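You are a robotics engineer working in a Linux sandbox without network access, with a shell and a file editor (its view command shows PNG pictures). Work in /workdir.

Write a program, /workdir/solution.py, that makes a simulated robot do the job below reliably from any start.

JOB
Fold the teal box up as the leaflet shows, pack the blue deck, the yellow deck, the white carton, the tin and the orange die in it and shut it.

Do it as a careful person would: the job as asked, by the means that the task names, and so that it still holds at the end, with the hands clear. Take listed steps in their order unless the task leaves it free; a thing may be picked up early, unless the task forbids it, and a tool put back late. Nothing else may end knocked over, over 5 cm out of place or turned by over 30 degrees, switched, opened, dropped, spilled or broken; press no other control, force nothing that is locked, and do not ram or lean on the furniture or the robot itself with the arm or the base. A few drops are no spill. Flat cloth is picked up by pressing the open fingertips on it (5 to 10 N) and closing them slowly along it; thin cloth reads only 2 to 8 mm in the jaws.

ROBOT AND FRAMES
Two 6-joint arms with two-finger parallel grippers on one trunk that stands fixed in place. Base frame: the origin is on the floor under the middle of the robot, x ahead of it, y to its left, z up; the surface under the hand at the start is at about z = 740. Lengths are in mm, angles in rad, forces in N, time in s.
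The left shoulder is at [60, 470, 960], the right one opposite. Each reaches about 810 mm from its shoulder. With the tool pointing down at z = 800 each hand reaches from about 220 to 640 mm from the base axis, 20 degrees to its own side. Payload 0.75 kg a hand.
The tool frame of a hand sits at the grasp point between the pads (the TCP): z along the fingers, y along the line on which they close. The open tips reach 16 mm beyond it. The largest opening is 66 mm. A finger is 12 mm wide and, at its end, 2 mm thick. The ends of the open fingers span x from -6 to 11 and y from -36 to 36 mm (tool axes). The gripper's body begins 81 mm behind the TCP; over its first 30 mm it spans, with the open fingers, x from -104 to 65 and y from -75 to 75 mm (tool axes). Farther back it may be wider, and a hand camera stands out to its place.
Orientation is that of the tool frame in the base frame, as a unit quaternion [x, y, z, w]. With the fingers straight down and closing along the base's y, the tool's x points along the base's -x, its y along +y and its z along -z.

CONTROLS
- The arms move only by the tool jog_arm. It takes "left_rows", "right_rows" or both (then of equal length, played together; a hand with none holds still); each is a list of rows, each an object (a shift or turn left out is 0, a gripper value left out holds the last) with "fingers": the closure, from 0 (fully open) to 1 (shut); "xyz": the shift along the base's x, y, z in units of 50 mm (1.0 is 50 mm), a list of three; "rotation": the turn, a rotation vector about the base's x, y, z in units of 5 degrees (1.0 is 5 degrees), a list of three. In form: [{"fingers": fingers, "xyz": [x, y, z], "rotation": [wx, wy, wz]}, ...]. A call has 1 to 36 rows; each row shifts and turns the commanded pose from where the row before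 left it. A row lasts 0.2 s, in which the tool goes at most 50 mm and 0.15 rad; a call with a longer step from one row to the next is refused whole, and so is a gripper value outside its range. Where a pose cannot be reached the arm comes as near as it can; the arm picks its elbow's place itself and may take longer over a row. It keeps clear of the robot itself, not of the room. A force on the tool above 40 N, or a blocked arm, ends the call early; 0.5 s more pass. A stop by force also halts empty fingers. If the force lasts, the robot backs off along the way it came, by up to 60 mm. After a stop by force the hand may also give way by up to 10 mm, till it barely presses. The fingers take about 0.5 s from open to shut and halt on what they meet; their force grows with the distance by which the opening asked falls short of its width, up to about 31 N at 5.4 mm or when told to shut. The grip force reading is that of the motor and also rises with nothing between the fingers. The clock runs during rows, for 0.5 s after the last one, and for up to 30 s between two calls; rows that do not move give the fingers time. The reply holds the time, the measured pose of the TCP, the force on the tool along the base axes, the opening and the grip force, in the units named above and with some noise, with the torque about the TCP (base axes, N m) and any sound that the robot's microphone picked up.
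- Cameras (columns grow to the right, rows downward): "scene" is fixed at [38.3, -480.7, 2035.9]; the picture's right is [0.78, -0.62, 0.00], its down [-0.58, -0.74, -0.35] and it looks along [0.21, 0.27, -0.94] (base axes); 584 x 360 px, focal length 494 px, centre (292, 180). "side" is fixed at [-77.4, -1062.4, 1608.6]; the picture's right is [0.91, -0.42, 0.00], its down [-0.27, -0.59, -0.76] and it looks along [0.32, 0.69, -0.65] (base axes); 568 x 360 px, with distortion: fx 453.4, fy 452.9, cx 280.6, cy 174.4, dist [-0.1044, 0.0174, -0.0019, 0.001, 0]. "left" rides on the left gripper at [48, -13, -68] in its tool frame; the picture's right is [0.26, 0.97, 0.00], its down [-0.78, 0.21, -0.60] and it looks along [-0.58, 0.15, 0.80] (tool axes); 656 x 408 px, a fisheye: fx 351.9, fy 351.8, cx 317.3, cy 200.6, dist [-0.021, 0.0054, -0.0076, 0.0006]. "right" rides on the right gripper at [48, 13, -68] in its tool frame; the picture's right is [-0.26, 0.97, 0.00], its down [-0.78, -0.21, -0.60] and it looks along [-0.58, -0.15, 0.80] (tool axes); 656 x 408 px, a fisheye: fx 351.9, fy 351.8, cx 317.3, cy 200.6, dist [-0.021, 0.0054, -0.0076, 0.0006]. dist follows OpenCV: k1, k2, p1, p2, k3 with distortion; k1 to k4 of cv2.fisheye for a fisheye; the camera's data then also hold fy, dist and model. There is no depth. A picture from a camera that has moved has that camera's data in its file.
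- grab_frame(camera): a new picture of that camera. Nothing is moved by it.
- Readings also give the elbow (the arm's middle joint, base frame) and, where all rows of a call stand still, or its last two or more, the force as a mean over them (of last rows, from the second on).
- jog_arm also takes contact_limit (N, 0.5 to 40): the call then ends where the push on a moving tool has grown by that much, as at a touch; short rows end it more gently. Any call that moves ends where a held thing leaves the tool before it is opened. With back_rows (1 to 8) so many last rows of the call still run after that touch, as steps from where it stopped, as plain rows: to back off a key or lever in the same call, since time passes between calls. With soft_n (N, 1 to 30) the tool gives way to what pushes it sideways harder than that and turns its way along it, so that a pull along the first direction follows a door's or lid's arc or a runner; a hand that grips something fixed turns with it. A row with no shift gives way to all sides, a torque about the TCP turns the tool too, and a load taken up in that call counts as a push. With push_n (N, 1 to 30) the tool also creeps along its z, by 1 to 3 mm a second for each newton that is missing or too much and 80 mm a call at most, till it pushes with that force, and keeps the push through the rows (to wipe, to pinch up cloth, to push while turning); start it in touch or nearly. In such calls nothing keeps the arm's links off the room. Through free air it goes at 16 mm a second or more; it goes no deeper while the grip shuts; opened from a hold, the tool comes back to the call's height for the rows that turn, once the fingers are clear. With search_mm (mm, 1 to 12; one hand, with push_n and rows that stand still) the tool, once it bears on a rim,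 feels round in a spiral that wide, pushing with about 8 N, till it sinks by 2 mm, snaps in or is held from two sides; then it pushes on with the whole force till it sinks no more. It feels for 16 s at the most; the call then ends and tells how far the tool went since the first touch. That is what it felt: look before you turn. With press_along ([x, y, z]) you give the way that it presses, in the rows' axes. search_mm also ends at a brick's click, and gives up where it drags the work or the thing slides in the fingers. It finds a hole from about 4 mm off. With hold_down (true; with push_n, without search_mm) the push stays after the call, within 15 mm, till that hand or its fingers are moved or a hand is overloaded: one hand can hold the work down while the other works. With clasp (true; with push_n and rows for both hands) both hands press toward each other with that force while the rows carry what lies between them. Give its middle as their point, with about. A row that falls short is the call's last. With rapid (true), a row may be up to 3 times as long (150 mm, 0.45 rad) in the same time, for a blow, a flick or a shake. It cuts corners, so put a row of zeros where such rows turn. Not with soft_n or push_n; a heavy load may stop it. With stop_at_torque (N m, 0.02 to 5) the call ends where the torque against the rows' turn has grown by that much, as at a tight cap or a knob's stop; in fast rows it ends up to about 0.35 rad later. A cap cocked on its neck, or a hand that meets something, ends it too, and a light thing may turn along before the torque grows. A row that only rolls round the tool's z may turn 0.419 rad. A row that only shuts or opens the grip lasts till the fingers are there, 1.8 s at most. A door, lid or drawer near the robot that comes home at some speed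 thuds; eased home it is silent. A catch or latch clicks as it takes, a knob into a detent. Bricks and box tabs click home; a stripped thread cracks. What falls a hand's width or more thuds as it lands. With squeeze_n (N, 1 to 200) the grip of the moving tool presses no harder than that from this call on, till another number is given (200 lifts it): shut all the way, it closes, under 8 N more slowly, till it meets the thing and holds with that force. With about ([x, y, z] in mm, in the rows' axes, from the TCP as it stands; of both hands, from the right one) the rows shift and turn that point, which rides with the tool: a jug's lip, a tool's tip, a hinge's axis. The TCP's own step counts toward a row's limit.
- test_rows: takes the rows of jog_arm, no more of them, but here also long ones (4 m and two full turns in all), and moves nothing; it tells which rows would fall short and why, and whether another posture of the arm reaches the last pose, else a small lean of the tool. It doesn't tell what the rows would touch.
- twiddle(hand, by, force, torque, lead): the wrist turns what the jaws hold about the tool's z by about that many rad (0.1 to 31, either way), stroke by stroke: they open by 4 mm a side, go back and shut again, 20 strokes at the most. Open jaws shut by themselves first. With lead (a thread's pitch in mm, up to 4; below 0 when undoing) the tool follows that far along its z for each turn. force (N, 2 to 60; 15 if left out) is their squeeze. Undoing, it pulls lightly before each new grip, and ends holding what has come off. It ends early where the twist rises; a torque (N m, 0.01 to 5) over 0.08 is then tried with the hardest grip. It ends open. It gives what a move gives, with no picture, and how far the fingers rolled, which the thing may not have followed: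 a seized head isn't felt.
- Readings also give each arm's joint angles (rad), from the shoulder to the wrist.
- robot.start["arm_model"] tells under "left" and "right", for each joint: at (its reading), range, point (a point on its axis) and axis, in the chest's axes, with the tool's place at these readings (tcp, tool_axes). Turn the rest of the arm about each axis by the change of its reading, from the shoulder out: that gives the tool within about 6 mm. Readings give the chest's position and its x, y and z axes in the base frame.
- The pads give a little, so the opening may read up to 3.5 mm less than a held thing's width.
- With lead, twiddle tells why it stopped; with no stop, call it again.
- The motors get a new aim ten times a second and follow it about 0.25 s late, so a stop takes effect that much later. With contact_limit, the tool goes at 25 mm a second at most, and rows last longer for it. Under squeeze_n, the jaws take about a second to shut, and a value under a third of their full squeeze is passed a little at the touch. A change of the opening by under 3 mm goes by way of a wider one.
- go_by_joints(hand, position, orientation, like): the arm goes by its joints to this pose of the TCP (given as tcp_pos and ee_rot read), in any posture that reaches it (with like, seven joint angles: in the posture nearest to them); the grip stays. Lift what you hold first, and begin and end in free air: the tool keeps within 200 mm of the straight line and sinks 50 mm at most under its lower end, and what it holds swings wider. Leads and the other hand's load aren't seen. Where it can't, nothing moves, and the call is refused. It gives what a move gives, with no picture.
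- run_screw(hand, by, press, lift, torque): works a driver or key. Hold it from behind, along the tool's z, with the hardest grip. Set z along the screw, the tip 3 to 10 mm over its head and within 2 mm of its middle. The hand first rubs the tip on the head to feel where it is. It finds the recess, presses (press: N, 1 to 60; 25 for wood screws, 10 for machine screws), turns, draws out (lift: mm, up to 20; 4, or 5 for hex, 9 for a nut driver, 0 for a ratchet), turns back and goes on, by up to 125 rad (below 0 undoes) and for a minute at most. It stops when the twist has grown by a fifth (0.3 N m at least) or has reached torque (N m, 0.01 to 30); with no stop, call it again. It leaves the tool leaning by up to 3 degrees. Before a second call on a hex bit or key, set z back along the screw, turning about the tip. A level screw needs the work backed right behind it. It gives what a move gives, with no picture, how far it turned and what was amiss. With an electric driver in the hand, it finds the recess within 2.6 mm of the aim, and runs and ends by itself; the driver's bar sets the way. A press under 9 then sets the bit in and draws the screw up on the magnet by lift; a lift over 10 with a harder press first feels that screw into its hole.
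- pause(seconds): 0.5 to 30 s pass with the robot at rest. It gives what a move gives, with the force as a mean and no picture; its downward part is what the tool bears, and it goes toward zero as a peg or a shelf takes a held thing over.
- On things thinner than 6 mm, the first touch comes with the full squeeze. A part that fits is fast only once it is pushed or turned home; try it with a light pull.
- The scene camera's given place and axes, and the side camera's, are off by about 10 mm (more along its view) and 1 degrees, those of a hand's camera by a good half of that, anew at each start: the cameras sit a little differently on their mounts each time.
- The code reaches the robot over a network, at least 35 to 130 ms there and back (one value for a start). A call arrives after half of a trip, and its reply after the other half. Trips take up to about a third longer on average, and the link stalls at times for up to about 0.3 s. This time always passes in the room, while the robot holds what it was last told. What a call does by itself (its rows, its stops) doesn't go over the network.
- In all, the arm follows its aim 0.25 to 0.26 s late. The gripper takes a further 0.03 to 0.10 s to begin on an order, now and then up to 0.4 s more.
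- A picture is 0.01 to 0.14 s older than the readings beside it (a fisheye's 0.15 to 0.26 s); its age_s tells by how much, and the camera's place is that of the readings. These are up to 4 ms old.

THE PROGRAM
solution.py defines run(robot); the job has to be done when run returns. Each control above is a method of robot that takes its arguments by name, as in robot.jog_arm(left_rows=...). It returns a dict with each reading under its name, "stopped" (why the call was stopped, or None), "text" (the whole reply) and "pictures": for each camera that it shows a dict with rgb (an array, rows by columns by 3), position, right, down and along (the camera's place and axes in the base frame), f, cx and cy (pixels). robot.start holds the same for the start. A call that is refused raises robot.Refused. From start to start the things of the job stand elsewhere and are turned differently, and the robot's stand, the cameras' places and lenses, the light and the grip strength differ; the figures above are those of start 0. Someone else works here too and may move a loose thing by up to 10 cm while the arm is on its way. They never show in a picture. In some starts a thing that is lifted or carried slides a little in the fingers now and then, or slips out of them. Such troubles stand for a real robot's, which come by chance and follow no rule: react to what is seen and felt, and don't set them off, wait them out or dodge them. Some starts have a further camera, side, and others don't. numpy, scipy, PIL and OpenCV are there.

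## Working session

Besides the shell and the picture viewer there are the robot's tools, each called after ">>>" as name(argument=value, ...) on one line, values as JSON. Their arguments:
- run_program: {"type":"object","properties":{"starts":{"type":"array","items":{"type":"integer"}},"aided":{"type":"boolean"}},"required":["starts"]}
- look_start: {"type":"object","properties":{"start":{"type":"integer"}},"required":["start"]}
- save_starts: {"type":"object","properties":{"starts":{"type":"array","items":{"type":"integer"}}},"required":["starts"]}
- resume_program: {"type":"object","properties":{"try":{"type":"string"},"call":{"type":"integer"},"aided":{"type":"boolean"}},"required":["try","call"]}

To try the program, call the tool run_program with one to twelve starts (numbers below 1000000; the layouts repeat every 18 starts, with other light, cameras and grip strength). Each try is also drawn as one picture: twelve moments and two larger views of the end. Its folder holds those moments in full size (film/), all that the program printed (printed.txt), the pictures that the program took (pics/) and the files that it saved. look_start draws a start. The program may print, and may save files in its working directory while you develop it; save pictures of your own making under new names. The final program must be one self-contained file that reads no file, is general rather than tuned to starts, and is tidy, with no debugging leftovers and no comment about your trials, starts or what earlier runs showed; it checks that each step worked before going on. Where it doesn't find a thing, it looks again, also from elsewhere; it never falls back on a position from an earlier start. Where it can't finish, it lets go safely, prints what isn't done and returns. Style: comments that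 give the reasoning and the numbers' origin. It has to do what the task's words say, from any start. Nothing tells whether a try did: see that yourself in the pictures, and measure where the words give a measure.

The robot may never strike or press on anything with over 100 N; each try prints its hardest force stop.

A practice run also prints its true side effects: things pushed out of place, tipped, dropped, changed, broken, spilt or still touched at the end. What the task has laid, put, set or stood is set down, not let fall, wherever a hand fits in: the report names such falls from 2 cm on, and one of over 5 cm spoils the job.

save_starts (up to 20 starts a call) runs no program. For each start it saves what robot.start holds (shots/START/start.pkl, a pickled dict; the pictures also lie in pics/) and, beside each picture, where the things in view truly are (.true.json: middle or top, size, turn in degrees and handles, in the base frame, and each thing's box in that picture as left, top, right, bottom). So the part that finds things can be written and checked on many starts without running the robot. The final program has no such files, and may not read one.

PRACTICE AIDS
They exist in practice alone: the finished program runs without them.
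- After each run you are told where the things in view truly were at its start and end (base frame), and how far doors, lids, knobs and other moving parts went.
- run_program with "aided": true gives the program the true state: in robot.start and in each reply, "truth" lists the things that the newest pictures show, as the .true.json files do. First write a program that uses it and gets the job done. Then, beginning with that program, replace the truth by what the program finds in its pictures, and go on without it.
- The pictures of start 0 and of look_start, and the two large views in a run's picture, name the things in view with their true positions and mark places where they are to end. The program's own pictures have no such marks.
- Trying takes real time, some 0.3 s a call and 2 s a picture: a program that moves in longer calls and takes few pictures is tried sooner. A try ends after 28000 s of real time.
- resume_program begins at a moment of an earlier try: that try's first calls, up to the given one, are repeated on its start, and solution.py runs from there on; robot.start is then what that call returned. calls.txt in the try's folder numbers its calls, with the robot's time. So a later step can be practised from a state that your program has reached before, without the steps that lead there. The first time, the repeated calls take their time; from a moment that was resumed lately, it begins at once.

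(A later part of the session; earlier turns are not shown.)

>>> run_program(starts=[2081,3001,3002,3003,3004,3006,3007,3009,3010], aided=true)

```text
start 2081: the program ran to its end; ended at 1327 s after 449 calls; force stops 0; side effects: none; picture: runs/078_start2081/film.png
truly, at the start (base frame, mm): teal box middle [341.0, -189.0, 741.0], turned -150.0 degrees; blue deck middle [486.0, 197.0, 758.0], turned -88.0 degrees; teal box inside top [342.0, -191.0, 743.0], turned -150.0 degrees; yellow deck middle [484.0, 101.0, 758.0], turned -95.0 degrees; white carton middle [384.0, 103.0, 762.0], turned -86.0 degrees; tin middle [386.0, 199.0, 761.0], turned -91.0 degrees; orange die middle [295.0, 152.0, 761.0], turned -77.0 degrees; teal box front wall middle [289.0, -100.0, 741.0], turned to -0.0 degrees (shut 90.0, open 0.0); teal box wall top middle [276.0, -78.0, 741.0], turned to -0.0 degrees (shut 90.0, open 0.0); teal box inner wall middle [264.0, -57.0, 741.0], turned to 0.0 degrees (shut 90.0, open 0.0); teal box left front ear middle [390.0, -39.0, 741.0], turned to -0.0 degrees (shut 90.0, open 0.0); teal box left side middle [443.0, -130.0, 741.0], turned to 0.0 degrees (shut 90.0, open 0.0); teal box right front ear middle [186.0, -158.0, 741.0], turned to -0.0 degrees (shut 90.0, open 0.0); teal box right side middle [239.0, -249.0, 741.0], turned to 0.0 degrees (shut 90.0, open 0.0); teal box back wall middle [393.0, -278.0, 741.0], turned to -0.0 degrees (shut 90.0, open 0.0); red parts board middle [390.0, 151.0, 744.0], turned -91.0 degrees
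truly, at the end (base frame, mm): teal box middle [347.0, -84.0, 741.0], turned -176.0 degrees; blue deck middle [387.0, -116.0, 752.0], turned -177.0 degrees; teal box inside top [347.0, -86.0, 743.0], turned -176.0 degrees; yellow deck middle [315.0, -113.0, 752.0], turned -178.0 degrees; white carton middle [395.0, -40.0, 756.0], turned -178.0 degrees; tin middle [297.0, -41.0, 755.0], turned -121.0 degrees; orange die middle [346.0, -42.0, 755.0], turned -88.0 degrees; teal box lid flap middle [351.0, -135.0, 923.0], turned to 75.0 degrees (shut 90.0, open 0.0); teal box lid middle [353.0, -172.0, 849.0], turned to 54.1 degrees (shut 90.0, open 0.0); teal box wall top middle [342.0, -6.0, 785.0], turned to 81.8 degrees (shut 90.0, open 0.0); teal box right lid wing middle [260.0, -162.0, 847.0], turned to 90.2 degrees (shut 90.0, open 0.0); teal box inner wall middle [343.0, -9.0, 764.0], turned to 97.1 degrees (shut 90.0, open 0.0); teal box front wall middle [342.0, -2.0, 763.0], turned to 89.4 degrees (shut 90.0, open 0.0); teal box right front ear middle [273.0, -10.0, 763.0], turned to 89.5 degrees (shut 90.0, open 0.0); teal box left lid wing middle [444.0, -150.0, 847.0], turned to 87.2 degrees (shut 90.0, open 0.0); teal box left front ear middle [412.0, -1.0, 763.0], turned to 89.5 degrees (shut 90.0, open 0.0)
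truly, parts that move: teal box front wall turns from 90 (shut) to 0 (open) degrees: -0 at the start, -0.5 to 91.5 on the way, 89.4 at the end; teal box wall top turns from 90 (shut) to 0 (open) degrees: -0 at the start, -0.1 to 98.1 on the way, 81.8 at the end; teal box inner wall turns from 90 (shut) to 0 (open) degrees: 0 at the start, 0 to 108.7 on the way, 97.1 at the end; teal box left front ear turns from 90 (shut) to 0 (open) degrees: -0 at the start, -10.4 to 131.7 on the way, 89.5 at the end; teal box left side turns from 90 (shut) to 0 (open) degrees: 0 at the start, 0 to 141.1 on the way, 88.7 at the end; teal box right front ear turns from 90 (shut) to 0 (open) degrees: -0 at the start, -9.3 to 134.3 on the way, 89.5 at the end; teal box right side turns from 90 (shut) to 0 (open) degrees: 0 at the start, 0 to 139.1 on the way, 88.9 at the end; teal box back wall turns from 90 (shut) to 0 (open) degrees: -0 at the start, -1 to 90.7 on the way, 86.6 at the end

start 3001: the program ran to its end; ended at 1394 s after 477 calls; force stops 1, the hardest at 40 N; side effects: none; picture: runs/078_start3001/film.png
truly, at the start (base frame, mm): teal box middle [342.0, -179.0, 741.0], turned -155.0 degrees; blue deck middle [495.0, 199.0, 758.0], turned -87.0 degrees; teal box inside top [342.0, -181.0, 743.0], turned -155.0 degrees; yellow deck middle [495.0, 103.0, 758.0], turned -94.0 degrees; white carton middle [395.0, 103.0, 762.0], turned -85.0 degrees; tin middle [395.0, 199.0, 761.0], turned -90.0 degrees; orange die middle [305.0, 151.0, 761.0], turned -76.0 degrees; teal box front wall middle [297.0, -86.0, 741.0], turned to -0.0 degrees (shut 90.0, open 0.0); teal box wall top middle [287.0, -64.0, 741.0], turned to -0.0 degrees (shut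 90.0, open 0.0); teal box inner wall middle [276.0, -42.0, 741.0], turned to 0.0 degrees (shut 90.0, open 0.0); teal box left front ear middle [403.0, -34.0, 741.0], turned to -0.0 degrees (shut 90.0, open 0.0); teal box left side middle [448.0, -129.0, 741.0], turned to 0.0 degrees (shut 90.0, open 0.0); teal box right front ear middle [190.0, -135.0, 741.0], turned to -0.0 degrees (shut 90.0, open 0.0); teal box right side middle [235.0, -230.0, 741.0], turned to 0.0 degrees (shut 90.0, open 0.0); teal box back wall middle [386.0, -273.0, 741.0], turned to -0.0 degrees (shut 90.0, open 0.0); red parts board middle [400.0, 151.0, 744.0], turned -90.0 degrees
truly, at the end (base frame, mm): teal box middle [343.0, -37.0, 741.0], turned 176.0 degrees; blue deck middle [381.0, -80.0, 752.0], turned 178.0 degrees; teal box inside top [343.0, -39.0, 743.0], turned 176.0 degrees; yellow deck middle [310.0, -75.0, 752.0], turned 177.0 degrees; white carton middle [396.0, -14.0, 756.0], turned 177.0 degrees; tin middle [299.0, -9.0, 755.0], turned -123.0 degrees; orange die middle [347.0, -12.0, 755.0], turned -93.0 degrees; teal box wall top middle [348.0, 41.0, 785.0], turned to 80.8 degrees (shut 90.0, open 0.0); teal box lid middle [343.0, -42.0, 781.0], turned to 93.0 degrees (shut 90.0, open 0.0); teal box inner wall middle [348.0, 38.0, 764.0], turned to 98.1 degrees (shut 90.0, open 0.0); teal box front wall middle [348.0, 45.0, 763.0], turned to 89.4 degrees (shut 90.0, open 0.0); teal box lid flap middle [347.0, 34.0, 761.0], turned to 87.1 degrees (shut 90.0, open 0.0); teal box right front ear middle [278.0, 46.0, 763.0], turned to 89.5 degrees (shut 90.0, open 0.0); teal box right lid wing middle [251.0, -34.0, 765.0], turned to 89.6 degrees (shut 90.0, open 0.0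); teal box left front ear middle [417.0, 37.0, 763.0], turned to 89.5 degrees (shut 90.0, open 0.0); teal box right side middle [246.0, -31.0, 763.0], turned to 89.4 degrees (shut 90.0, open 0.0)
truly, parts that move: teal box front wall turns from 90 (shut) to 0 (open) degrees: -0 at the start, -0.9 to 91.6 on the way, 89.4 at the end; teal box wall top turns from 90 (shut) to 0 (open) degrees: -0 at the start, -0.1 to 97.5 on the way, 80.8 at the end; teal box inner wall turns from 90 (shut) to 0 (open) degrees: 0 at the start, 0 to 109.3 on the way, 98.1 at the end; teal box left front ear turns from 90 (shut) to 0 (open) degrees: -0 at the start, -8.6 to 131 on the way, 89.5 at the end; teal box left side turns from 90 (shut) to 0 (open) degrees: 0 at the start, 0 to 140.2 on the way, 88.6 at the end; teal box right front ear turns from 90 (shut) to 0 (open) degrees: -0 at the start, -8.1 to 138.1 on the way, 89.5 at the end; teal box right side turns from 90 (shut) to 0 (open) degrees: 0 at the start, 0 to 139.5 on the way, 89.4 at the end; teal box back wall turns from 90 (shut) to 0 (open) degrees: -0 at the start, -1.2 to 90.7 on the way, 89.8 at the end

start 3002: the program ran to its end; ended at 1230 s after 419 calls; force stops 1, the hardest at 40 N; side effects: none; picture: runs/078_start3002/film.png
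truly, at the start (base frame, mm): teal box middle [361.0, -93.0, 741.0], turned 158.0 degrees; blue deck middle [501.0, 298.0, 758.0], turned -88.0 degrees; teal box inside top [360.0, -94.0, 743.0], turned 158.0 degrees; yellow deck middle [498.0, 202.0, 758.0], turned -95.0 degrees; white carton middle [398.0, 204.0, 762.0], turned -86.0 degrees; tin middle [401.0, 300.0, 761.0], turned -91.0 degrees; orange die middle [310.0, 255.0, 761.0], turned -77.0 degrees; teal box front wall middle [399.0, 3.0, 741.0], turned to -0.0 degrees (shut 90.0, open 0.0); teal box wall top middle [409.0, 26.0, 741.0], turned to -0.0 degrees (shut 90.0, open 0.0); teal box right front ear middle [291.0, 49.0, 741.0], turned to -0.0 degrees (shut 90.0, open 0.0); teal box inner wall middle [418.0, 49.0, 741.0], turned to 0.0 degrees (shut 90.0, open 0.0); red parts board middle [404.0, 252.0, 744.0], turned -91.0 degrees; teal box right side middle [251.0, -49.0, 741.0], turned to 0.0 degrees (shut 90.0, open 0.0); teal box left front ear middle [510.0, -39.0, 741.0], turned to -0.0 degrees (shut 90.0, open 0.0); teal box left side middle [470.0, -137.0, 741.0], turned to 0.0 degrees (shut 90.0, open 0.0); teal box back wall middle [322.0, -189.0, 741.0], turned to -0.0 degrees (shut 90.0, open 0.0)
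truly, at the end (base frame, mm): teal box middle [339.0, -66.0, 741.0], turned 180.0 degrees; blue deck middle [375.0, -99.0, 752.0], turned 177.0 degrees; teal box inside top [339.0, -68.0, 743.0], turned 180.0 degrees; yellow deck middle [306.0, -92.0, 752.0], turned 179.0 degrees; white carton middle [394.0, -28.0, 756.0], turned 175.0 degrees; tin middle [296.0, -29.0, 755.0], turned -123.0 degrees; orange die middle [345.0, -28.0, 755.0], turned -90.0 degrees; teal box wall top middle [340.0, 12.0, 785.0], turned to 80.6 degrees (shut 90.0, open 0.0); teal box lid middle [339.0, -73.0, 787.0], turned to 91.2 degrees (shut 90.0, open 0.0); teal box lid flap middle [339.0, 4.0, 772.0], turned to 87.7 degrees (shut 90.0, open 0.0); teal box inner wall middle [340.0, 9.0, 765.0], turned to 98.3 degrees (shut 90.0, open 0.0); teal box front wall middle [340.0, 16.0, 763.0], turned to 89.4 degrees (shut 90.0, open 0.0); teal box right front ear middle [270.0, 12.0, 763.0], turned to 89.5 degrees (shut 90.0, open 0.0); teal box right lid wing middle [247.0, -70.0, 771.0], turned to 88.5 degrees (shut 90.0, open 0.0); teal box left front ear middle [409.0, 12.0, 763.0], turned to 89.5 degrees (shut 90.0, open 0.0); teal box right side middle [243.0, -66.0, 763.0], turned to 89.3 degrees (shut 90.0, open 0.0)
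truly, parts that move: teal box front wall turns from 90 (shut) to 0 (open) degrees: -0 at the start, -0 to 91.5 on the way, 89.4 at the end; teal box wall top turns from 90 (shut) to 0 (open) degrees: -0 at the start, -0 to 94.6 on the way, 80.6 at the end; teal box right front ear turns from 90 (shut) to 0 (open) degrees: -0 at the start, -8.4 to 136.9 on the way, 89.5 at the end; teal box inner wall turns from 90 (shut) to 0 (open) degrees: 0 at the start, 0 to 109.6 on the way, 98.3 at the end; teal box right side turns from 90 (shut) to 0 (open) degrees: 0 at the start, 0 to 140.1 on the way, 89.3 at the end; teal box left front ear turns from 90 (shut) to 0 (open) degrees: -0 at the start, -9 to 133.4 on the way, 89.5 at the end; teal box left side turns from 90 (shut) to 0 (open) degrees: 0 at the start, 0 to 140.4 on the way, 88.7 at the end; teal box back wall turns from 90 (shut) to 0 (open) degrees: -0 at the start, -1.7 to 90.7 on the way, 87.2 at the end

start 3003: the program ran to its end; ended at 1184 s after 403 calls; force stops 0; side effects: none; picture: runs/078_start3003/film.png
truly, at the start (base frame, mm): teal box middle [356.0, -189.0, 741.0], turned 145.0 degrees; blue deck middle [301.0, 286.0, 758.0], turned 4.0 degrees; teal box inside top [355.0, -190.0, 743.0], turned 145.0 degrees; yellow deck middle [397.0, 288.0, 758.0], turned -3.0 degrees; white carton middle [399.0, 188.0, 762.0], turned 6.0 degrees; tin middle [303.0, 186.0, 761.0], turned 1.0 degrees; orange die middle [353.0, 97.0, 761.0], turned 15.0 degrees; teal box right front ear middle [319.0, -35.0, 741.0], turned to 0.0 degrees (shut 90.0, open 0.0); teal box front wall middle [415.0, -104.0, 741.0], turned to -0.0 degrees (shut 90.0, open 0.0); teal box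 wall top middle [429.0, -83.0, 741.0], turned to -0.0 degrees (shut 90.0, open 0.0); teal box inner wall middle [443.0, -63.0, 741.0], turned to 0.0 degrees (shut 90.0, open 0.0); teal box right side middle [259.0, -122.0, 741.0], turned to 0.0 degrees (shut 90.0, open 0.0); teal box left front ear middle [513.0, -169.0, 741.0], turned to -0.0 degrees (shut 90.0, open 0.0); teal box right back ear middle [201.0, -206.0, 741.0], turned to 0.0 degrees (shut 90.0, open 0.0); teal box back wall middle [298.0, -274.0, 741.0], turned to -0.0 degrees (shut 90.0, open 0.0); teal box left side middle [454.0, -256.0, 741.0], turned to 0.0 degrees (shut 90.0, open 0.0)
truly, at the end (base frame, mm): teal box middle [347.0, -61.0, 741.0], turned 176.0 degrees; blue deck middle [382.0, -104.0, 752.0], turned -3.0 degrees; teal box inside top [346.0, -62.0, 743.0], turned 176.0 degrees; yellow deck middle [311.0, -96.0, 752.0], turned -3.0 degrees; white carton middle [400.0, -39.0, 756.0], turned -4.0 degrees; tin middle [303.0, -28.0, 755.0], turned -35.0 degrees; orange die middle [353.0, -34.0, 755.0], turned -8.0 degrees; teal box wall top middle [352.0, 18.0, 785.0], turned to 84.5 degrees (shut 90.0, open 0.0); teal box lid middle [346.0, -68.0, 787.0], turned to 91.1 degrees (shut 90.0, open 0.0); teal box lid flap middle [351.0, 9.0, 773.0], turned to 87.8 degrees (shut 90.0, open 0.0); teal box inner wall middle [351.0, 14.0, 764.0], turned to 94.5 degrees (shut 90.0, open 0.0); teal box front wall middle [352.0, 21.0, 763.0], turned to 89.3 degrees (shut 90.0, open 0.0); teal box right front ear middle [282.0, 22.0, 763.0], turned to 89.5 degrees (shut 90.0, open 0.0); teal box right lid wing middle [254.0, -59.0, 771.0], turned to 88.4 degrees (shut 90.0, open 0.0);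 teal box right side middle [250.0, -54.0, 763.0], turned to 89.3 degrees (shut 90.0, open 0.0); teal box left front ear middle [421.0, 13.0, 763.0], turned to 89.5 degrees (shut 90.0, open 0.0)
truly, parts that move: teal box right front ear turns from 90 (shut) to 0 (open) degrees: 0 at the start, -6.9 to 131.3 on the way, 89.5 at the end; teal box front wall turns from 90 (shut) to 0 (open) degrees: -0 at the start, -0 to 91.5 on the way, 89.3 at the end; teal box wall top turns from 90 (shut) to 0 (open) degrees: -0 at the start, -0.1 to 97.4 on the way, 84.5 at the end; teal box inner wall turns from 90 (shut) to 0 (open) degrees: 0 at the start, 0 to 102.8 on the way, 94.5 at the end; teal box right side turns from 90 (shut) to 0 (open) degrees: 0 at the start, 0 to 139.4 on the way, 89.3 at the end; teal box left front ear turns from 90 (shut) to 0 (open) degrees: -0 at the start, -9.8 to 131.2 on the way, 89.5 at the end; teal box right back ear turns from 90 (shut) to 0 (open) degrees: 0 at the start, -7.2 to 155.1 on the way, 90.4 at the end; teal box back wall turns from 90 (shut) to 0 (open) degrees: -0 at the start, -1.2 to 90.7 on the way, 87.8 at the end

start 3004: the program ran to its end; ended at 1235 s after 415 calls; force stops 0; side effects: none; picture: runs/078_start3004/film.png
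truly, at the start (base frame, mm): teal box middle [492.0, -250.0, 741.0], turned -160.0 degrees; blue deck middle [593.0, 156.0, 758.0], turned -87.0 degrees; teal box inside top [493.0, -251.0, 743.0], turned -160.0 degrees; yellow deck middle [593.0, 60.0, 758.0], turned -94.0 degrees; white carton middle [493.0, 60.0, 762.0], turned -85.0 degrees; tin middle [493.0, 156.0, 761.0], turned -90.0 degrees; orange die middle [403.0, 108.0, 761.0], turned -76.0 degrees; red parts board middle [498.0, 108.0, 744.0], turned -90.0 degrees; teal box right front ear middle [345.0, -191.0, 741.0], turned to -0.0 degrees (shut 90.0, open 0.0); teal box inner wall middle [440.0, -106.0, 741.0], turned to 0.0 degrees (shut 90.0, open 0.0); teal box wall top middle [449.0, -129.0, 741.0], turned to -0.0 degrees (shut 90.0, open 0.0); teal box front wall middle [457.0, -152.0, 741.0], turned to -0.0 degrees (shut 90.0, open 0.0); teal box right side middle [381.0, -290.0, 741.0], turned to 0.0 degrees (shut 90.0, open 0.0); teal box left front ear middle [567.0, -110.0, 741.0], turned to -0.0 degrees (shut 90.0, open 0.0); teal box right back ear middle [416.0, -386.0, 741.0], turned to 0.0 degrees (shut 90.0, open 0.0); teal box back wall middle [527.0, -347.0, 741.0], turned to -0.0 degrees (shut 90.0, open 0.0)
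truly, at the end (base frame, mm): teal box middle [343.0, -82.0, 741.0], turned 176.0 degrees; blue deck middle [383.0, -125.0, 752.0], turned 177.0 degrees; teal box inside top [343.0, -83.0, 743.0], turned 176.0 degrees; yellow deck middle [311.0, -121.0, 752.0], turned 172.0 degrees; white carton middle [397.0, -60.0, 756.0], turned 177.0 degrees; tin middle [299.0, -55.0, 755.0], turned -120.0 degrees; orange die middle [349.0, -58.0, 755.0], turned -95.0 degrees; teal box wall top middle [348.0, -3.0, 785.0], turned to 81.9 degrees (shut 90.0, open 0.0); teal box lid flap middle [348.0, -11.0, 770.0], turned to 87.2 degrees (shut 90.0, open 0.0); teal box inner wall middle [348.0, -7.0, 764.0], turned to 97.0 degrees (shut 90.0, open 0.0); teal box front wall middle [348.0, 0.0, 763.0], turned to 89.4 degrees (shut 90.0, open 0.0); teal box lid middle [343.0, -89.0, 786.0], turned to 92.0 degrees (shut 90.0, open 0.0); teal box right lid wing middle [251.0, -80.0, 769.0], turned to 90.4 degrees (shut 90.0, open 0.0); teal box right side middle [247.0, -76.0, 763.0], turned to 89.5 degrees (shut 90.0, open 0.0); teal box left front ear middle [418.0, -8.0, 763.0], turned to 89.5 degrees (shut 90.0, open 0.0); teal box left lid wing middle [436.0, -91.0, 769.0], turned to 87.9 degrees (shut 90.0, open 0.0)
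truly, parts that move: teal box right front ear turns from 90 (shut) to 0 (open) degrees: -0 at the start, -7.9 to 137.2 on the way, 89.5 at the end; teal box inner wall turns from 90 (shut) to 0 (open) degrees: 0 at the start, 0 to 109.2 on the way, 97 at the end; teal box wall top turns from 90 (shut) to 0 (open) degrees: -0 at the start, -0.1 to 97.1 on the way, 81.9 at the end; teal box front wall turns from 90 (shut) to 0 (open) degrees: -0 at the start, -0 to 91.5 on the way, 89.4 at the end; teal box right side turns from 90 (shut) to 0 (open) degrees: 0 at the start, 0 to 139.8 on the way, 89.5 at the end; teal box left front ear turns from 90 (shut) to 0 (open) degrees: -0 at the start, -9.9 to 133.1 on the way, 89.5 at the end; teal box right back ear turns from 90 (shut) to 0 (open) degrees: 0 at the start, -8.1 to 155.4 on the way, 89.3 at the end; teal box back wall turns from 90 (shut) to 0 (open) degrees: -0 at the start, -1.3 to 90.6 on the way, 86.6 at the end

start 3006: the program ran to its end; ended at 1324 s after 445 calls; force stops 0; side effects: none; picture: runs/078_start3006/film.png
truly, at the start (base frame, mm): teal box middle [360.0, -231.0, 741.0], turned -180.0 degrees; blue deck middle [529.0, 149.0, 758.0], turned -88.0 degrees; teal box inside top [360.0, -233.0, 743.0], turned -180.0 degrees; yellow deck middle [528.0, 53.0, 758.0], turned -95.0 degrees; white carton middle [428.0, 54.0, 762.0], turned -86.0 degrees; tin middle [429.0, 150.0, 761.0], turned -91.0 degrees; orange die middle [338.0, 103.0, 761.0], turned -77.0 degrees; red parts board middle [433.0, 102.0, 744.0], turned -91.0 degrees; teal box front wall middle [360.0, -128.0, 741.0], turned to -0.0 degrees (shut 90.0, open 0.0); teal box back wall middle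 [360.0, -335.0, 741.0], turned to -0.0 degrees (shut 90.0, open 0.0); teal box right side middle [242.0, -231.0, 741.0], turned to 0.0 degrees (shut 90.0, open 0.0); teal box wall top middle [360.0, -103.0, 741.0], turned to -0.0 degrees (shut 90.0, open 0.0); teal box left side middle [478.0, -231.0, 741.0], turned to 0.0 degrees (shut 90.0, open 0.0); teal box inner wall middle [360.0, -79.0, 741.0], turned to 0.0 degrees (shut 90.0, open 0.0); teal box right front ear middle [242.0, -126.0, 741.0], turned to -0.0 degrees (shut 90.0, open 0.0); teal box right back ear middle [243.0, -334.0, 741.0], turned to 0.0 degrees (shut 90.0, open 0.0)
truly, at the end (base frame, mm): teal box middle [347.0, -77.0, 741.0], turned 178.0 degrees; blue deck middle [382.0, -118.0, 752.0], turned 179.0 degrees; teal box inside top [347.0, -79.0, 743.0], turned 178.0 degrees; yellow deck middle [311.0, -108.0, 752.0], turned 178.0 degrees; white carton middle [399.0, -49.0, 756.0], turned 177.0 degrees; tin middle [301.0, -46.0, 755.0], turned -123.0 degrees; orange die middle [350.0, -52.0, 755.0], turned -92.0 degrees; teal box wall top middle [350.0, 1.0, 785.0], turned to 81.9 degrees (shut 90.0, open 0.0); teal box lid flap middle [349.0, -7.0, 774.0], turned to 88.2 degrees (shut 90.0, open 0.0); teal box right front ear middle [280.0, 4.0, 763.0], turned to 89.5 degrees (shut 90.0, open 0.0); teal box inner wall middle [350.0, -2.0, 764.0], turned to 97.0 degrees (shut 90.0, open 0.0); teal box front wall middle [350.0, 5.0, 763.0], turned to 89.4 degrees (shut 90.0, open 0.0); teal box lid middle [347.0, -84.0, 788.0], turned to 90.6 degrees (shut 90.0, open 0.0); teal box right lid wing middle [255.0, -78.0, 772.0], turned to 90.3 degrees (shut 90.0, open 0.0); teal box left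 front ear middle [419.0, -1.0, 763.0], turned to 89.5 degrees (shut 90.0, open 0.0); teal box right side middle [251.0, -74.0, 763.0], turned to 89.4 degrees (shut 90.0, open 0.0)
truly, parts that move: teal box front wall turns from 90 (shut) to 0 (open) degrees: -0 at the start, -0 to 91.5 on the way, 89.4 at the end; teal box back wall turns from 90 (shut) to 0 (open) degrees: -0 at the start, -1 to 90.7 on the way, 89.9 at the end; teal box right side turns from 90 (shut) to 0 (open) degrees: 0 at the start, 0 to 139.3 on the way, 89.4 at the end; teal box wall top turns from 90 (shut) to 0 (open) degrees: -0 at the start, -0 to 97.6 on the way, 81.9 at the end; teal box left side turns from 90 (shut) to 0 (open) degrees: 0 at the start, 0 to 140.6 on the way, 88.7 at the end; teal box inner wall turns from 90 (shut) to 0 (open) degrees: 0 at the start, 0 to 109.2 on the way, 97 at the end; teal box right front ear turns from 90 (shut) to 0 (open) degrees: -0 at the start, -6.8 to 138 on the way, 89.5 at the end; teal box right back ear turns from 90 (shut) to 0 (open) degrees: 0 at the start, -7 to 154.3 on the way, 89.6 at the end

start 3007: the program ran to its end; ended at 1308 s after 446 calls; force stops 2, the hardest at 40 N; side effects: none; picture: runs/078_start3007/film.png
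truly, at the start (base frame, mm): teal box middle [392.0, -216.0, 741.0], turned 156.0 degrees; blue deck middle [422.0, 71.0, 758.0], turned -176.0 degrees; teal box inside top [391.0, -218.0, 743.0], turned 156.0 degrees; yellow deck middle [326.0, 68.0, 758.0], turned 177.0 degrees; white carton middle [324.0, 168.0, 762.0], turned -174.0 degrees; tin middle [420.0, 171.0, 761.0], turned -179.0 degrees; orange die middle [370.0, 259.0, 761.0], turned -165.0 degrees; red parts board middle [372.0, 164.0, 744.0], turned -179.0 degrees; teal box right front ear middle [327.0, -72.0, 741.0], turned to -0.0 degrees (shut 90.0, open 0.0); teal box right side middle [284.0, -168.0, 741.0], turned to 0.0 degrees (shut 90.0, open 0.0); teal box front wall middle [434.0, -122.0, 741.0], turned to -0.0 degrees (shut 90.0, open 0.0); teal box wall top middle [444.0, -99.0, 741.0], turned to -0.0 degrees (shut 90.0, open 0.0); teal box inner wall middle [454.0, -77.0, 741.0], turned to 0.0 degrees (shut 90.0, open 0.0); teal box right back ear middle [242.0, -262.0, 741.0], turned to 0.0 degrees (shut 90.0, open 0.0); teal box back wall middle [349.0, -311.0, 741.0], turned to -0.0 degrees (shut 90.0, open 0.0); teal box left front ear middle [542.0, -169.0, 741.0], turned to -0.0 degrees (shut 90.0, open 0.0)
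truly, at the end (base frame, mm): teal box middle [368.0, -96.0, 741.0], turned 171.0 degrees; blue deck middle [402.0, -138.0, 752.0], turned 171.0 degrees; teal box inside top [368.0, -98.0, 743.0], turned 171.0 degrees; yellow deck middle [331.0, -126.0, 752.0], turned 173.0 degrees; white carton middle [426.0, -75.0, 756.0], turned 172.0 degrees; tin middle [331.0, -64.0, 755.0], turned 143.0 degrees; orange die middle [377.0, -74.0, 755.0], turned 172.0 degrees; teal box lid flap middle [360.0, -150.0, 931.0], turned to 52.6 degrees (shut 90.0, open 0.0); teal box wall top middle [380.0, -18.0, 785.0], turned to 82.0 degrees (shut 90.0, open 0.0); teal box right front ear middle [311.0, -8.0, 764.0], turned to 89.5 degrees (shut 90.0, open 0.0); teal box right lid wing middle [265.0, -154.0, 849.0], turned to 85.4 degrees (shut 90.0, open 0.0); teal box inner wall middle [380.0, -22.0, 764.0], turned to 97.0 degrees (shut 90.0, open 0.0); teal box front wall middle [381.0, -15.0, 763.0], turned to 89.4 degrees (shut 90.0, open 0.0); teal box lid middle [355.0, -184.0, 850.0], turned to 52.0 degrees (shut 90.0, open 0.0); teal box right side middle [273.0, -81.0, 763.0], turned to 88.8 degrees (shut 90.0, open 0.0); teal box left front ear middle [449.0, -29.0, 764.0], turned to 89.5 degrees (shut 90.0, open 0.0)
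truly, parts that move: teal box right front ear turns from 90 (shut) to 0 (open) degrees: -0 at the start, -6.7 to 136.9 on the way, 89.5 at the end; teal box right side turns from 90 (shut) to 0 (open) degrees: 0 at the start, 0 to 139.2 on the way, 88.8 at the end; teal box front wall turns from 90 (shut) to 0 (open) degrees: -0 at the start, -0 to 91.3 on the way, 89.4 at the end; teal box wall top turns from 90 (shut) to 0 (open) degrees: -0 at the start, -0.1 to 96.6 on the way, 82 at the end; teal box inner wall turns from 90 (shut) to 0 (open) degrees: 0 at the start, 0 to 108.9 on the way, 97 at the end; teal box right back ear turns from 90 (shut) to 0 (open) degrees: 0 at the start, -6.8 to 153.4 on the way, 88.1 at the end; teal box back wall turns from 90 (shut) to 0 (open) degrees: -0 at the start, -1.2 to 90.8 on the way, 52.3 at the end; teal box left front ear turns from 90 (shut) to 0 (open) degrees: -0 at the start, -10.3 to 126 on the way, 89.5 at the end

start 3009: the program ran to its end; ended at 1200 s after 414 calls; force stops 0; side effects: none; picture: runs/078_start3009/film.png
truly, at the start (base frame, mm): teal box middle [432.0, -218.0, 741.0], turned 163.0 degrees; blue deck middle [347.0, 252.0, 758.0], turned 4.0 degrees; teal box inside top [431.0, -219.0, 743.0], turned 163.0 degrees; yellow deck middle [443.0, 254.0, 758.0], turned -3.0 degrees; white carton middle [444.0, 154.0, 762.0], turned 6.0 degrees; tin middle [348.0, 152.0, 761.0], turned 1.0 degrees; orange die middle [397.0, 63.0, 761.0], turned 15.0 degrees; red parts board middle [396.0, 158.0, 744.0], turned 1.0 degrees; teal box right front ear middle [350.0, -82.0, 741.0], turned to -0.0 degrees (shut 90.0, open 0.0); teal box right side middle [319.0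, -183.0, 741.0], turned to 0.0 degrees (shut 90.0, open 0.0); teal box front wall middle [462.0, -119.0, 741.0], turned to -0.0 degrees (shut 90.0, open 0.0); teal box wall top middle [470.0, -95.0, 741.0], turned to -0.0 degrees (shut 90.0, open 0.0); teal box inner wall middle [477.0, -72.0, 741.0], turned to 0.0 degrees (shut 90.0, open 0.0); teal box right back ear middle [289.0, -281.0, 741.0], turned to 0.0 degrees (shut 90.0, open 0.0); teal box back wall middle [401.0, -316.0, 741.0], turned to -0.0 degrees (shut 90.0, open 0.0); teal box left front ear middle [576.0, -152.0, 741.0], turned to -0.0 degrees (shut 90.0, open 0.0)
truly, at the end (base frame, mm): teal box middle [343.0, -77.0, 741.0], turned 178.0 degrees; blue deck middle [382.0, -118.0, 752.0], turned -2.0 degrees; teal box inside top [342.0, -78.0, 743.0], turned 178.0 degrees; yellow deck middle [312.0, -116.0, 752.0], turned -5.0 degrees; tin middle [301.0, -48.0, 755.0], turned -30.0 degrees; teal box wall top middle [345.0, 2.0, 785.0], turned to 81.1 degrees (shut 90.0, open 0.0); teal box inner wall middle [345.0, -2.0, 764.0], turned to 97.8 degrees (shut 90.0, open 0.0); teal box front wall middle [345.0, 5.0, 763.0], turned to 89.4 degrees (shut 90.0, open 0.0); teal box lid flap middle [345.0, -7.0, 761.0], turned to 84.4 degrees (shut 90.0, open 0.0); teal box lid middle [342.0, -84.0, 781.0], turned to 95.2 degrees (shut 90.0, open 0.0); teal box left front ear middle [415.0, -1.0, 763.0], turned to 89.5 degrees (shut 90.0, open 0.0); teal box right lid wing middle [250.0, -79.0, 765.0], turned to 89.9 degrees (shut 90.0, open 0.0); teal box right side middle [246.0, -74.0, 763.0], turned to 89.6 degrees (shut 90.0, open 0.0); teal box left lid wing middle [434.0, -85.0, 765.0], turned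 to 90.6 degrees (shut 90.0, open 0.0); teal box left side middle [439.0, -80.0, 763.0], turned to 89.6 degrees (shut 90.0, open 0.0); teal box right back ear middle [268.0, -153.0, 763.0], turned to 89.4 degrees (shut 90.0, open 0.0)
truly, parts that move: teal box right front ear turns from 90 (shut) to 0 (open) degrees: -0 at the start, -11.4 to 136.6 on the way, 89.5 at the end; teal box right side turns from 90 (shut) to 0 (open) degrees: 0 at the start, 0 to 140 on the way, 89.6 at the end; teal box front wall turns from 90 (shut) to 0 (open) degrees: -0 at the start, -0 to 91.5 on the way, 89.4 at the end; teal box wall top turns from 90 (shut) to 0 (open) degrees: -0 at the start, -0.1 to 97.1 on the way, 81.1 at the end; teal box inner wall turns from 90 (shut) to 0 (open) degrees: 0 at the start, 0 to 108.5 on the way, 97.8 at the end; teal box right back ear turns from 90 (shut) to 0 (open) degrees: 0 at the start, -11.3 to 153.5 on the way, 89.4 at the end; teal box back wall turns from 90 (shut) to 0 (open) degrees: -0 at the start, -1.1 to 90.6 on the way, 87.3 at the end; teal box left front ear turns from 90 (shut) to 0 (open) degrees: -0 at the start, -7.3 to 132.8 on the way, 89.5 at the end

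start 3010: the program ran to its end; ended at 1230 s after 410 calls; force stops 0; side effects: none; picture: runs/078_start3010/film.png
truly, at the start (base frame, mm): teal box middle [440.0, -49.0, 741.0], turned -162.0 degrees; blue deck middle [593.0, 306.0, 758.0], turned -87.0 degrees; teal box inside top [441.0, -50.0, 743.0], turned -162.0 degrees; yellow deck middle [593.0, 210.0, 758.0], turned -94.0 degrees; white carton middle [493.0, 210.0, 762.0], turned -85.0 degrees; tin middle [493.0, 306.0, 761.0], turned -90.0 degrees; orange die middle [403.0, 258.0, 761.0], turned -76.0 degrees; teal box right front ear middle [296.0, 16.0, 741.0], turned to -0.0 degrees (shut 90.0, open 0.0); teal box right side middle [328.0, -84.0, 741.0], turned to 0.0 degrees (shut 90.0, open 0.0); teal box front wall middle [409.0, 50.0, 741.0], turned to -0.0 degrees (shut 90.0, open 0.0); teal box wall top middle [402.0, 74.0, 741.0], turned to -0.0 degrees (shut 90.0, open 0.0); teal box inner wall middle [394.0, 97.0, 741.0], turned to 0.0 degrees (shut 90.0, open 0.0); red parts board middle [498.0, 258.0, 744.0], turned -90.0 degrees; teal box right back ear middle [359.0, -182.0, 741.0], turned to 0.0 degrees (shut 90.0, open 0.0); teal box back wall middle [472.0, -147.0, 741.0], turned to -0.0 degrees (shut 90.0, open 0.0); teal box left front ear middle [521.0, 88.0, 741.0], turned to -0.0 degrees (shut 90.0, open 0.0)
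truly, at the end (base frame, mm): teal box middle [345.0, -37.0, 741.0], turned 177.0 degrees; blue deck middle [380.0, -80.0, 752.0], turned 180.0 degrees; teal box inside top [345.0, -39.0, 743.0], turned 177.0 degrees; yellow deck middle [309.0, -75.0, 752.0], turned 176.0 degrees; white carton middle [400.0, -9.0, 756.0], turned 178.0 degrees; tin middle [299.0, -9.0, 755.0], turned -122.0 degrees; orange die middle [349.0, -15.0, 755.0], turned -93.0 degrees; teal box wall top middle [350.0, 41.0, 785.0], turned to 80.3 degrees (shut 90.0, open 0.0); teal box lid middle [345.0, -43.0, 782.0], turned to 92.8 degrees (shut 90.0, open 0.0); teal box inner wall middle [349.0, 37.0, 765.0], turned to 98.6 degrees (shut 90.0, open 0.0); teal box lid flap middle [349.0, 33.0, 762.0], turned to 87.2 degrees (shut 90.0, open 0.0); teal box front wall middle [350.0, 44.0, 763.0], turned to 89.4 degrees (shut 90.0, open 0.0); teal box right front ear middle [280.0, 45.0, 763.0], turned to 89.5 degrees (shut 90.0, open 0.0); teal box right lid wing middle [253.0, -36.0, 765.0], turned to 89.7 degrees (shut 90.0, open 0.0); teal box right side middle [249.0, -32.0, 763.0], turned to 89.3 degrees (shut 90.0, open 0.0); teal box left front ear middle [419.0, 37.0, 763.0], turned to 89.5 degrees (shut 90.0, open 0.0)
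truly, parts that move: teal box right front ear turns from 90 (shut) to 0 (open) degrees: -0 at the start, -8.7 to 136.6 on the way, 89.5 at the end; teal box right side turns from 90 (shut) to 0 (open) degrees: 0 at the start, 0 to 138.9 on the way, 89.3 at the end; teal box front wall turns from 90 (shut) to 0 (open) degrees: -0 at the start, -0 to 91.5 on the way, 89.4 at the end; teal box wall top turns from 90 (shut) to 0 (open) degrees: -0 at the start, -0 to 97.7 on the way, 80.3 at the end; teal box inner wall turns from 90 (shut) to 0 (open) degrees: 0 at the start, 0 to 109.4 on the way, 98.6 at the end; teal box right back ear turns from 90 (shut) to 0 (open) degrees: 0 at the start, -8.7 to 154 on the way, 89.5 at the end; teal box back wall turns from 90 (shut) to 0 (open) degrees: -0 at the start, -1.4 to 90.6 on the way, 89.1 at the end; teal box left front ear turns from 90 (shut) to 0 (open) degrees: -0 at the start, -8.2 to 130.5 on the way, 89.5 at the end
```

```bash
cd /workdir; for r in runs/078_*; do echo $r $(grep -o "TOP [0-9]*" $r/trace.txt); sed -n '/== pack/,$p' $r/trace.txt | grep -v "^   tip" | sed 's/SEE.*|/SEE |/' | cut -c1-150 | tr '\n' ' ' | sed 's/   >>>/;/g'; echo; done
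```

```text
runs/078_start2081 TOP 136
<oran 0.79 2,25,2 e7,-2,1 > == pack 402 t=1156 [404l -33,81,77 o66 SEE | 345,-56,1 ] [408l -30,76,48 o0 F-6,8,27 | 345,-57,1 fe-=90 ] [414l -30,151,119 o66 SEE | 345,-52,1 B=91 L=47 ] [423l -33,44,88 o28 F-2,4,4 | 344,-55,1 B=84 P=116 be-=89 L=72 ] [426l -33,37,64 o39 F-2,5,2 | 343,-59,2 P=123 L=79 ] [429l -33,56,43 o42 F0,1,10 | 344,-60,1 B=90 P=91 L=89 ] ; tucked g=4.6 B86.6 L88.8 P89.1 [435l -17,62,247 o66 SEE | 344,-60,1 B=87 ] ; free g=4.6 B86.6 L88.8 P89.1 seen gape 3.3 ; 30s g=4.6 B86.6 L88.8 P89.1 ; old down g=87.5 B0.0 L92.5 P87.0 ; old up g=116.9 B0.0 L63.1 P76.8 ; 30s g=125.9 B0.0 L54.1 P75.0 [449l -23,88,249 o66 SEE | 347,-84,4 P=75 L=54 ] seen gape 73.6 
runs/078_start3001 TOP 105
<oran 0.84 1,29,4 e-1,1,4 > == pack 432 t=1229 [434l -35,81,81 o66 SEE | 352,-59,-1 ] [439l -29,78,47 o0 F-2,3,26 | 352,-60,-1 ] [445l -31,150,119 o66 SEE | 352,-55,-1 B=91 L=49 ] [452l -34,46,85 o29 F-4,6,3 | 350,-58,0 B=84 P=110 L=74 ] [455l -36,39,63 o38 F-3,8,4 | 350,-58,1 P=118 L=81 ] [458l -37,56,43 o42 F0,1,6 | 349,-59,0 B=90 P=90 L=90 ] ; tucked g=-0.1 B89.8 L90.3 P89.9 [464l -8,59,245 o66 SEE | 349,-59,0 ] ; free g=-0.1 B89.8 L90.3 P89.9 seen gape 0.2 ; 30s g=-0.1 B89.8 L90.3 P89.9 ; old down g=87.2 B0.0 L92.8 P87.4 ; old up g=87.0 B0.0 L93.0 P87.1 ; 30s g=87.0 B0.0 L93.0 P87.1 [477l -12,43,245 o66 SEE | 343,-37,-4 ] seen gape -0.2 
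runs/078_start3002 TOP 105
<oran 0.77 5,27,-2 e1,4,-3 > == pack 375 t=1069 [377l -26,82,75 o65 SEE | 343,-64,0 ] [381l -30,78,45 o0 F-6,8,24 | 343,-64,0 ] [387l -29,148,122 o66 SEE | 343,-62,-1 B=91 L=50 be+=92 ] [394l -25,55,87 o27 F-3,18,10 | 350,-71,-1 t6 B=85 P=66 L=80 ] [397l -33,41,63 o42 F-2,7,1 | 342,-66,0 P=106 w-=89 ] [400l -35,58,41 o42 F2,-1,3 | 343,-68,0 P=86 L=94 ] ; tucked g=-1.3 B87.2 L94.1 P0.0 [406l -24,69,249 o66 SEE | 342,-68,0 ] ; free g=-1.3 B87.2 L94.1 P85.5 seen gape 0.5 ; 30s g=-1.3 B87.2 L94.1 P85.5 ; old down g=85.9 B0.0 L94.1 P85.5 ; old up g=88.8 B0.0 L91.2 P87.7 ; 30s g=88.8 B0.0 L91.2 P87.7 [419l -18,65,245 o66 SEE | 339,-66,0 ] seen gape 1.1 
runs/078_start3003 TOP 122
<oran 0.83 2,25,0 e4,2,2 > == pack 360 t=1025 [362l -30,81,77 o66 SEE | 342,-65,0 ] [365l -31,79,44 o0 F-4,5,24 | 342,-65,0 ] [371l -30,147,121 o66 SEE | 342,-61,-1 B=91 L=49 ] [378l -21,54,88 o27 F-2,17,9 | 350,-71,-2 t5 B=85 P=67 L=79 ] [381l -29,39,64 o41 F-1,5,2 | 347,-68,-3 P=103 ] [384l -33,57,41 o42 F2,-1,3 | 347,-69,-3 P=87 L=93 ] ; tucked g=-1.0 B87.8 L93.2 P0.0 [390l -23,70,254 o66 SEE | 347,-69,-3 ] ; free g=-1.0 B87.8 L93.2 P86.5 seen gape -0.3 ; 30s g=-1.0 B87.8 L93.2 P86.5 ; old down g=86.1 B0.0 L93.9 P85.7 ; old up g=88.9 B0.0 L91.1 P87.8 ; 30s g=88.9 B0.0 L91.1 P87.8 [403l -21,58,254 o66 SEE | 347,-61,-4 ] seen gape 0.4 
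runs/078_start3004 TOP 136
<oran 0.82 3,27,1 e4,0,3 > == pack 373 t=1078 [375l -32,85,77 o66 SEE | 348,-96,-1 ] [378l -31,78,45 o0 F-6,10,24 | 348,-96,-1 ] [384l -31,151,119 o66 SEE | 350,-94,-1 be-=90 B=91 L=51 ] [390l -33,46,88 o28 F-2,6,4 | 347,-94,0 B=84 P=115 L=73 ] [393l -34,36,66 o36 F-1,4,3 | 347,-96,0 P=134 L=77 ] [396l -36,55,44 o42 F2,-3,10 | 348,-97,-1 B=91 P=91 L=89 ] ; tucked g=5.2 B86.6 L88.2 P89.4 [402l -42,120,230 o66 SEE | 348,-97,-1 B=87 ] ; free g=5.2 B86.6 L88.2 P89.4 seen gape 5.1 ; 30s g=5.2 B86.6 L88.2 P89.4 ; old down g=85.8 B0.0 L94.2 P85.7 ; old up g=88.0 B0.0 L92.0 P87.2 ; 30s g=88.0 B0.0 L92.0 P87.2 [415l -51,101,226 o66 SEE | 343,-82,-4 P=87 ] seen gape 0.4 
runs/078_start3006 TOP 136
<oran 0.69 0,28,-1 e4,-2,-1 > == pack 402 t=1163 [404l -31,84,77 o66 SEE | 352,-94,-1 ] [407l -31,77,47 o0 F-6,9,24 | 352,-94,-1 ] [413l -29,151,121 o66 SEE | 353,-90,-1 B=91 L=49 be+=91 ] [420l -33,48,85 o28 F0,3,3 | 351,-93,-1 B=84 P=112 L=73 ] [423l -33,35,67 o36 F0,3,2 | 351,-93,-1 P=136 L=78 ] [426l -36,54,43 o41 F0,1,6 | 350,-93,-1 B=90 P=90 L=90 ] ; tucked g=-0.3 B89.9 L90.4 P89.7 [432l -43,116,226 o66 SEE | 350,-92,-1 ] ; free g=-0.3 B89.9 L90.4 P89.7 seen gape -0.1 ; 30s g=-0.3 B89.9 L90.4 P89.7 ; old down g=88.0 B0.0 L92.0 P88.5 ; old up g=89.4 B0.0 L90.6 P88.2 ; 30s g=89.4 B0.0 L90.6 P88.2 [445l -43,102,224 o66 SEE | 347,-77,-2 ] seen gape 0.7 
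runs/078_start3007 TOP 136
<oran 0.81 3,22,-2 e-4,-4,-3 > == pack 409 t=1163 [411l -28,81,77 o66 SEE | 353,-89,1 ] [414l -31,78,46 o0 F-3,6,24 | 353,-90,1 ] [420l -25,146,123 o66 SEE | 353,-86,0 be-=95 B=91 L=51 be+=94 ] [426l -23,54,89 o26 F-3,19,12 | 361,-96,-2 t9 be-=89 B=86 P=77 L=82 ] [429l 0,70,54 o34 F-4,26,6 | 374,-105,-8 P=49 L=88 ] [432l -24,57,49 o42 F1,2,10 | 369,-99,-8 B=90 P=26 ] ; tucked g=30.7 B82.6 L66.7 P52.6 [438l -84,118,221 o66 SEE | 368,-96,-9 B=52 P=53 L=52 be+=89 ] ; free g=75.7 B52.3 L52.0 P52.6 seen gape 72.1 ; 30s g=75.7 B52.3 L52.0 P52.6 ; 30s g=128.0 B0.0 L52.0 P52.6 [446l -65,110,222 o66 SEE | 368,-96,-9 ] seen gape 76.6 
runs/078_start3009 TOP 105
<oran 0.79 5,26,3 e-1,-3,1 > == pack 370 t=1040 [372l -30,81,75 o66 SEE | 345,-90,0 ] [375l -31,78,46 o0 F-5,10,25 | 345,-90,0 ] [381l -30,148,120 o66 SEE | 346,-85,-1 be-=90 B=91 L=48 ] [389l -32,48,84 o30 F-3,6,3 | 347,-92,0 B=84 P=93 L=74 ] [392l -31,39,62 o39 F-1,7,1 | 347,-94,0 P=101 L=82 ] [395l -36,58,39 o42 F-1,2,3 | 347,-95,0 B=88 P=86 L=94 ] ; tucked g=-2.4 B87.3 L95.1 P0.0 [401l -48,130,226 o65 SEE | 347,-95,0 ] ; free g=-2.4 B87.3 L95.1 P0.0 seen gape -0.3 ; 30s g=-2.4 B87.3 L95.1 P0.0 ; old down g=84.8 B0.0 L95.2 P84.4 ; old up g=84.8 B0.0 L95.2 P84.4 ; 30s g=84.8 B0.0 L95.2 P84.4 [414l -41,100,224 o66 SEE | 343,-77,-2 ] seen gape -0.6 
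runs/078_start3010 TOP 122
<oran 0.64 2,28,-1 e-2,1,-1 > == pack 366 t=1069 [368l -31,81,76 o66 SEE | 351,-59,-1 ] [371l -31,78,44 o0 F-4,6,22 | 351,-59,-1 ] [377l -31,150,121 o66 SEE | 352,-57,-1 B=91 be+=90 L=52 ] [384l -32,46,87 o29 F-2,6,4 | 351,-56,-1 B=85 P=117 L=71 ] [387l -33,37,64 o41 F-2,7,2 | 351,-57,0 P=122 L=78 ]   !! 388 row 2 (left): held thing left tool [391l -34,57,42 o42 F0,1,7 | 351,-58,0 B=89 P=90 L=90 ] ; tucked g=0.5 B89.1 L90.4 P89.5 [397l -26,65,254 o66 SEE | 351,-58,0 ] ; free g=0.5 B89.1 L90.4 P89.5 seen gape -0.0 ; 30s g=0.5 B89.1 L90.4 P89.5 ; old down g=87.2 B0.0 L92.8 P87.3 ; old up g=87.2 B0.0 L92.8 P87.2 ; 30s g=87.2 B0.0 L92.8 P87.2 [410l -27,48,255 o66 SEE | 345,-37,-3 ] seen gape -0.3 
```

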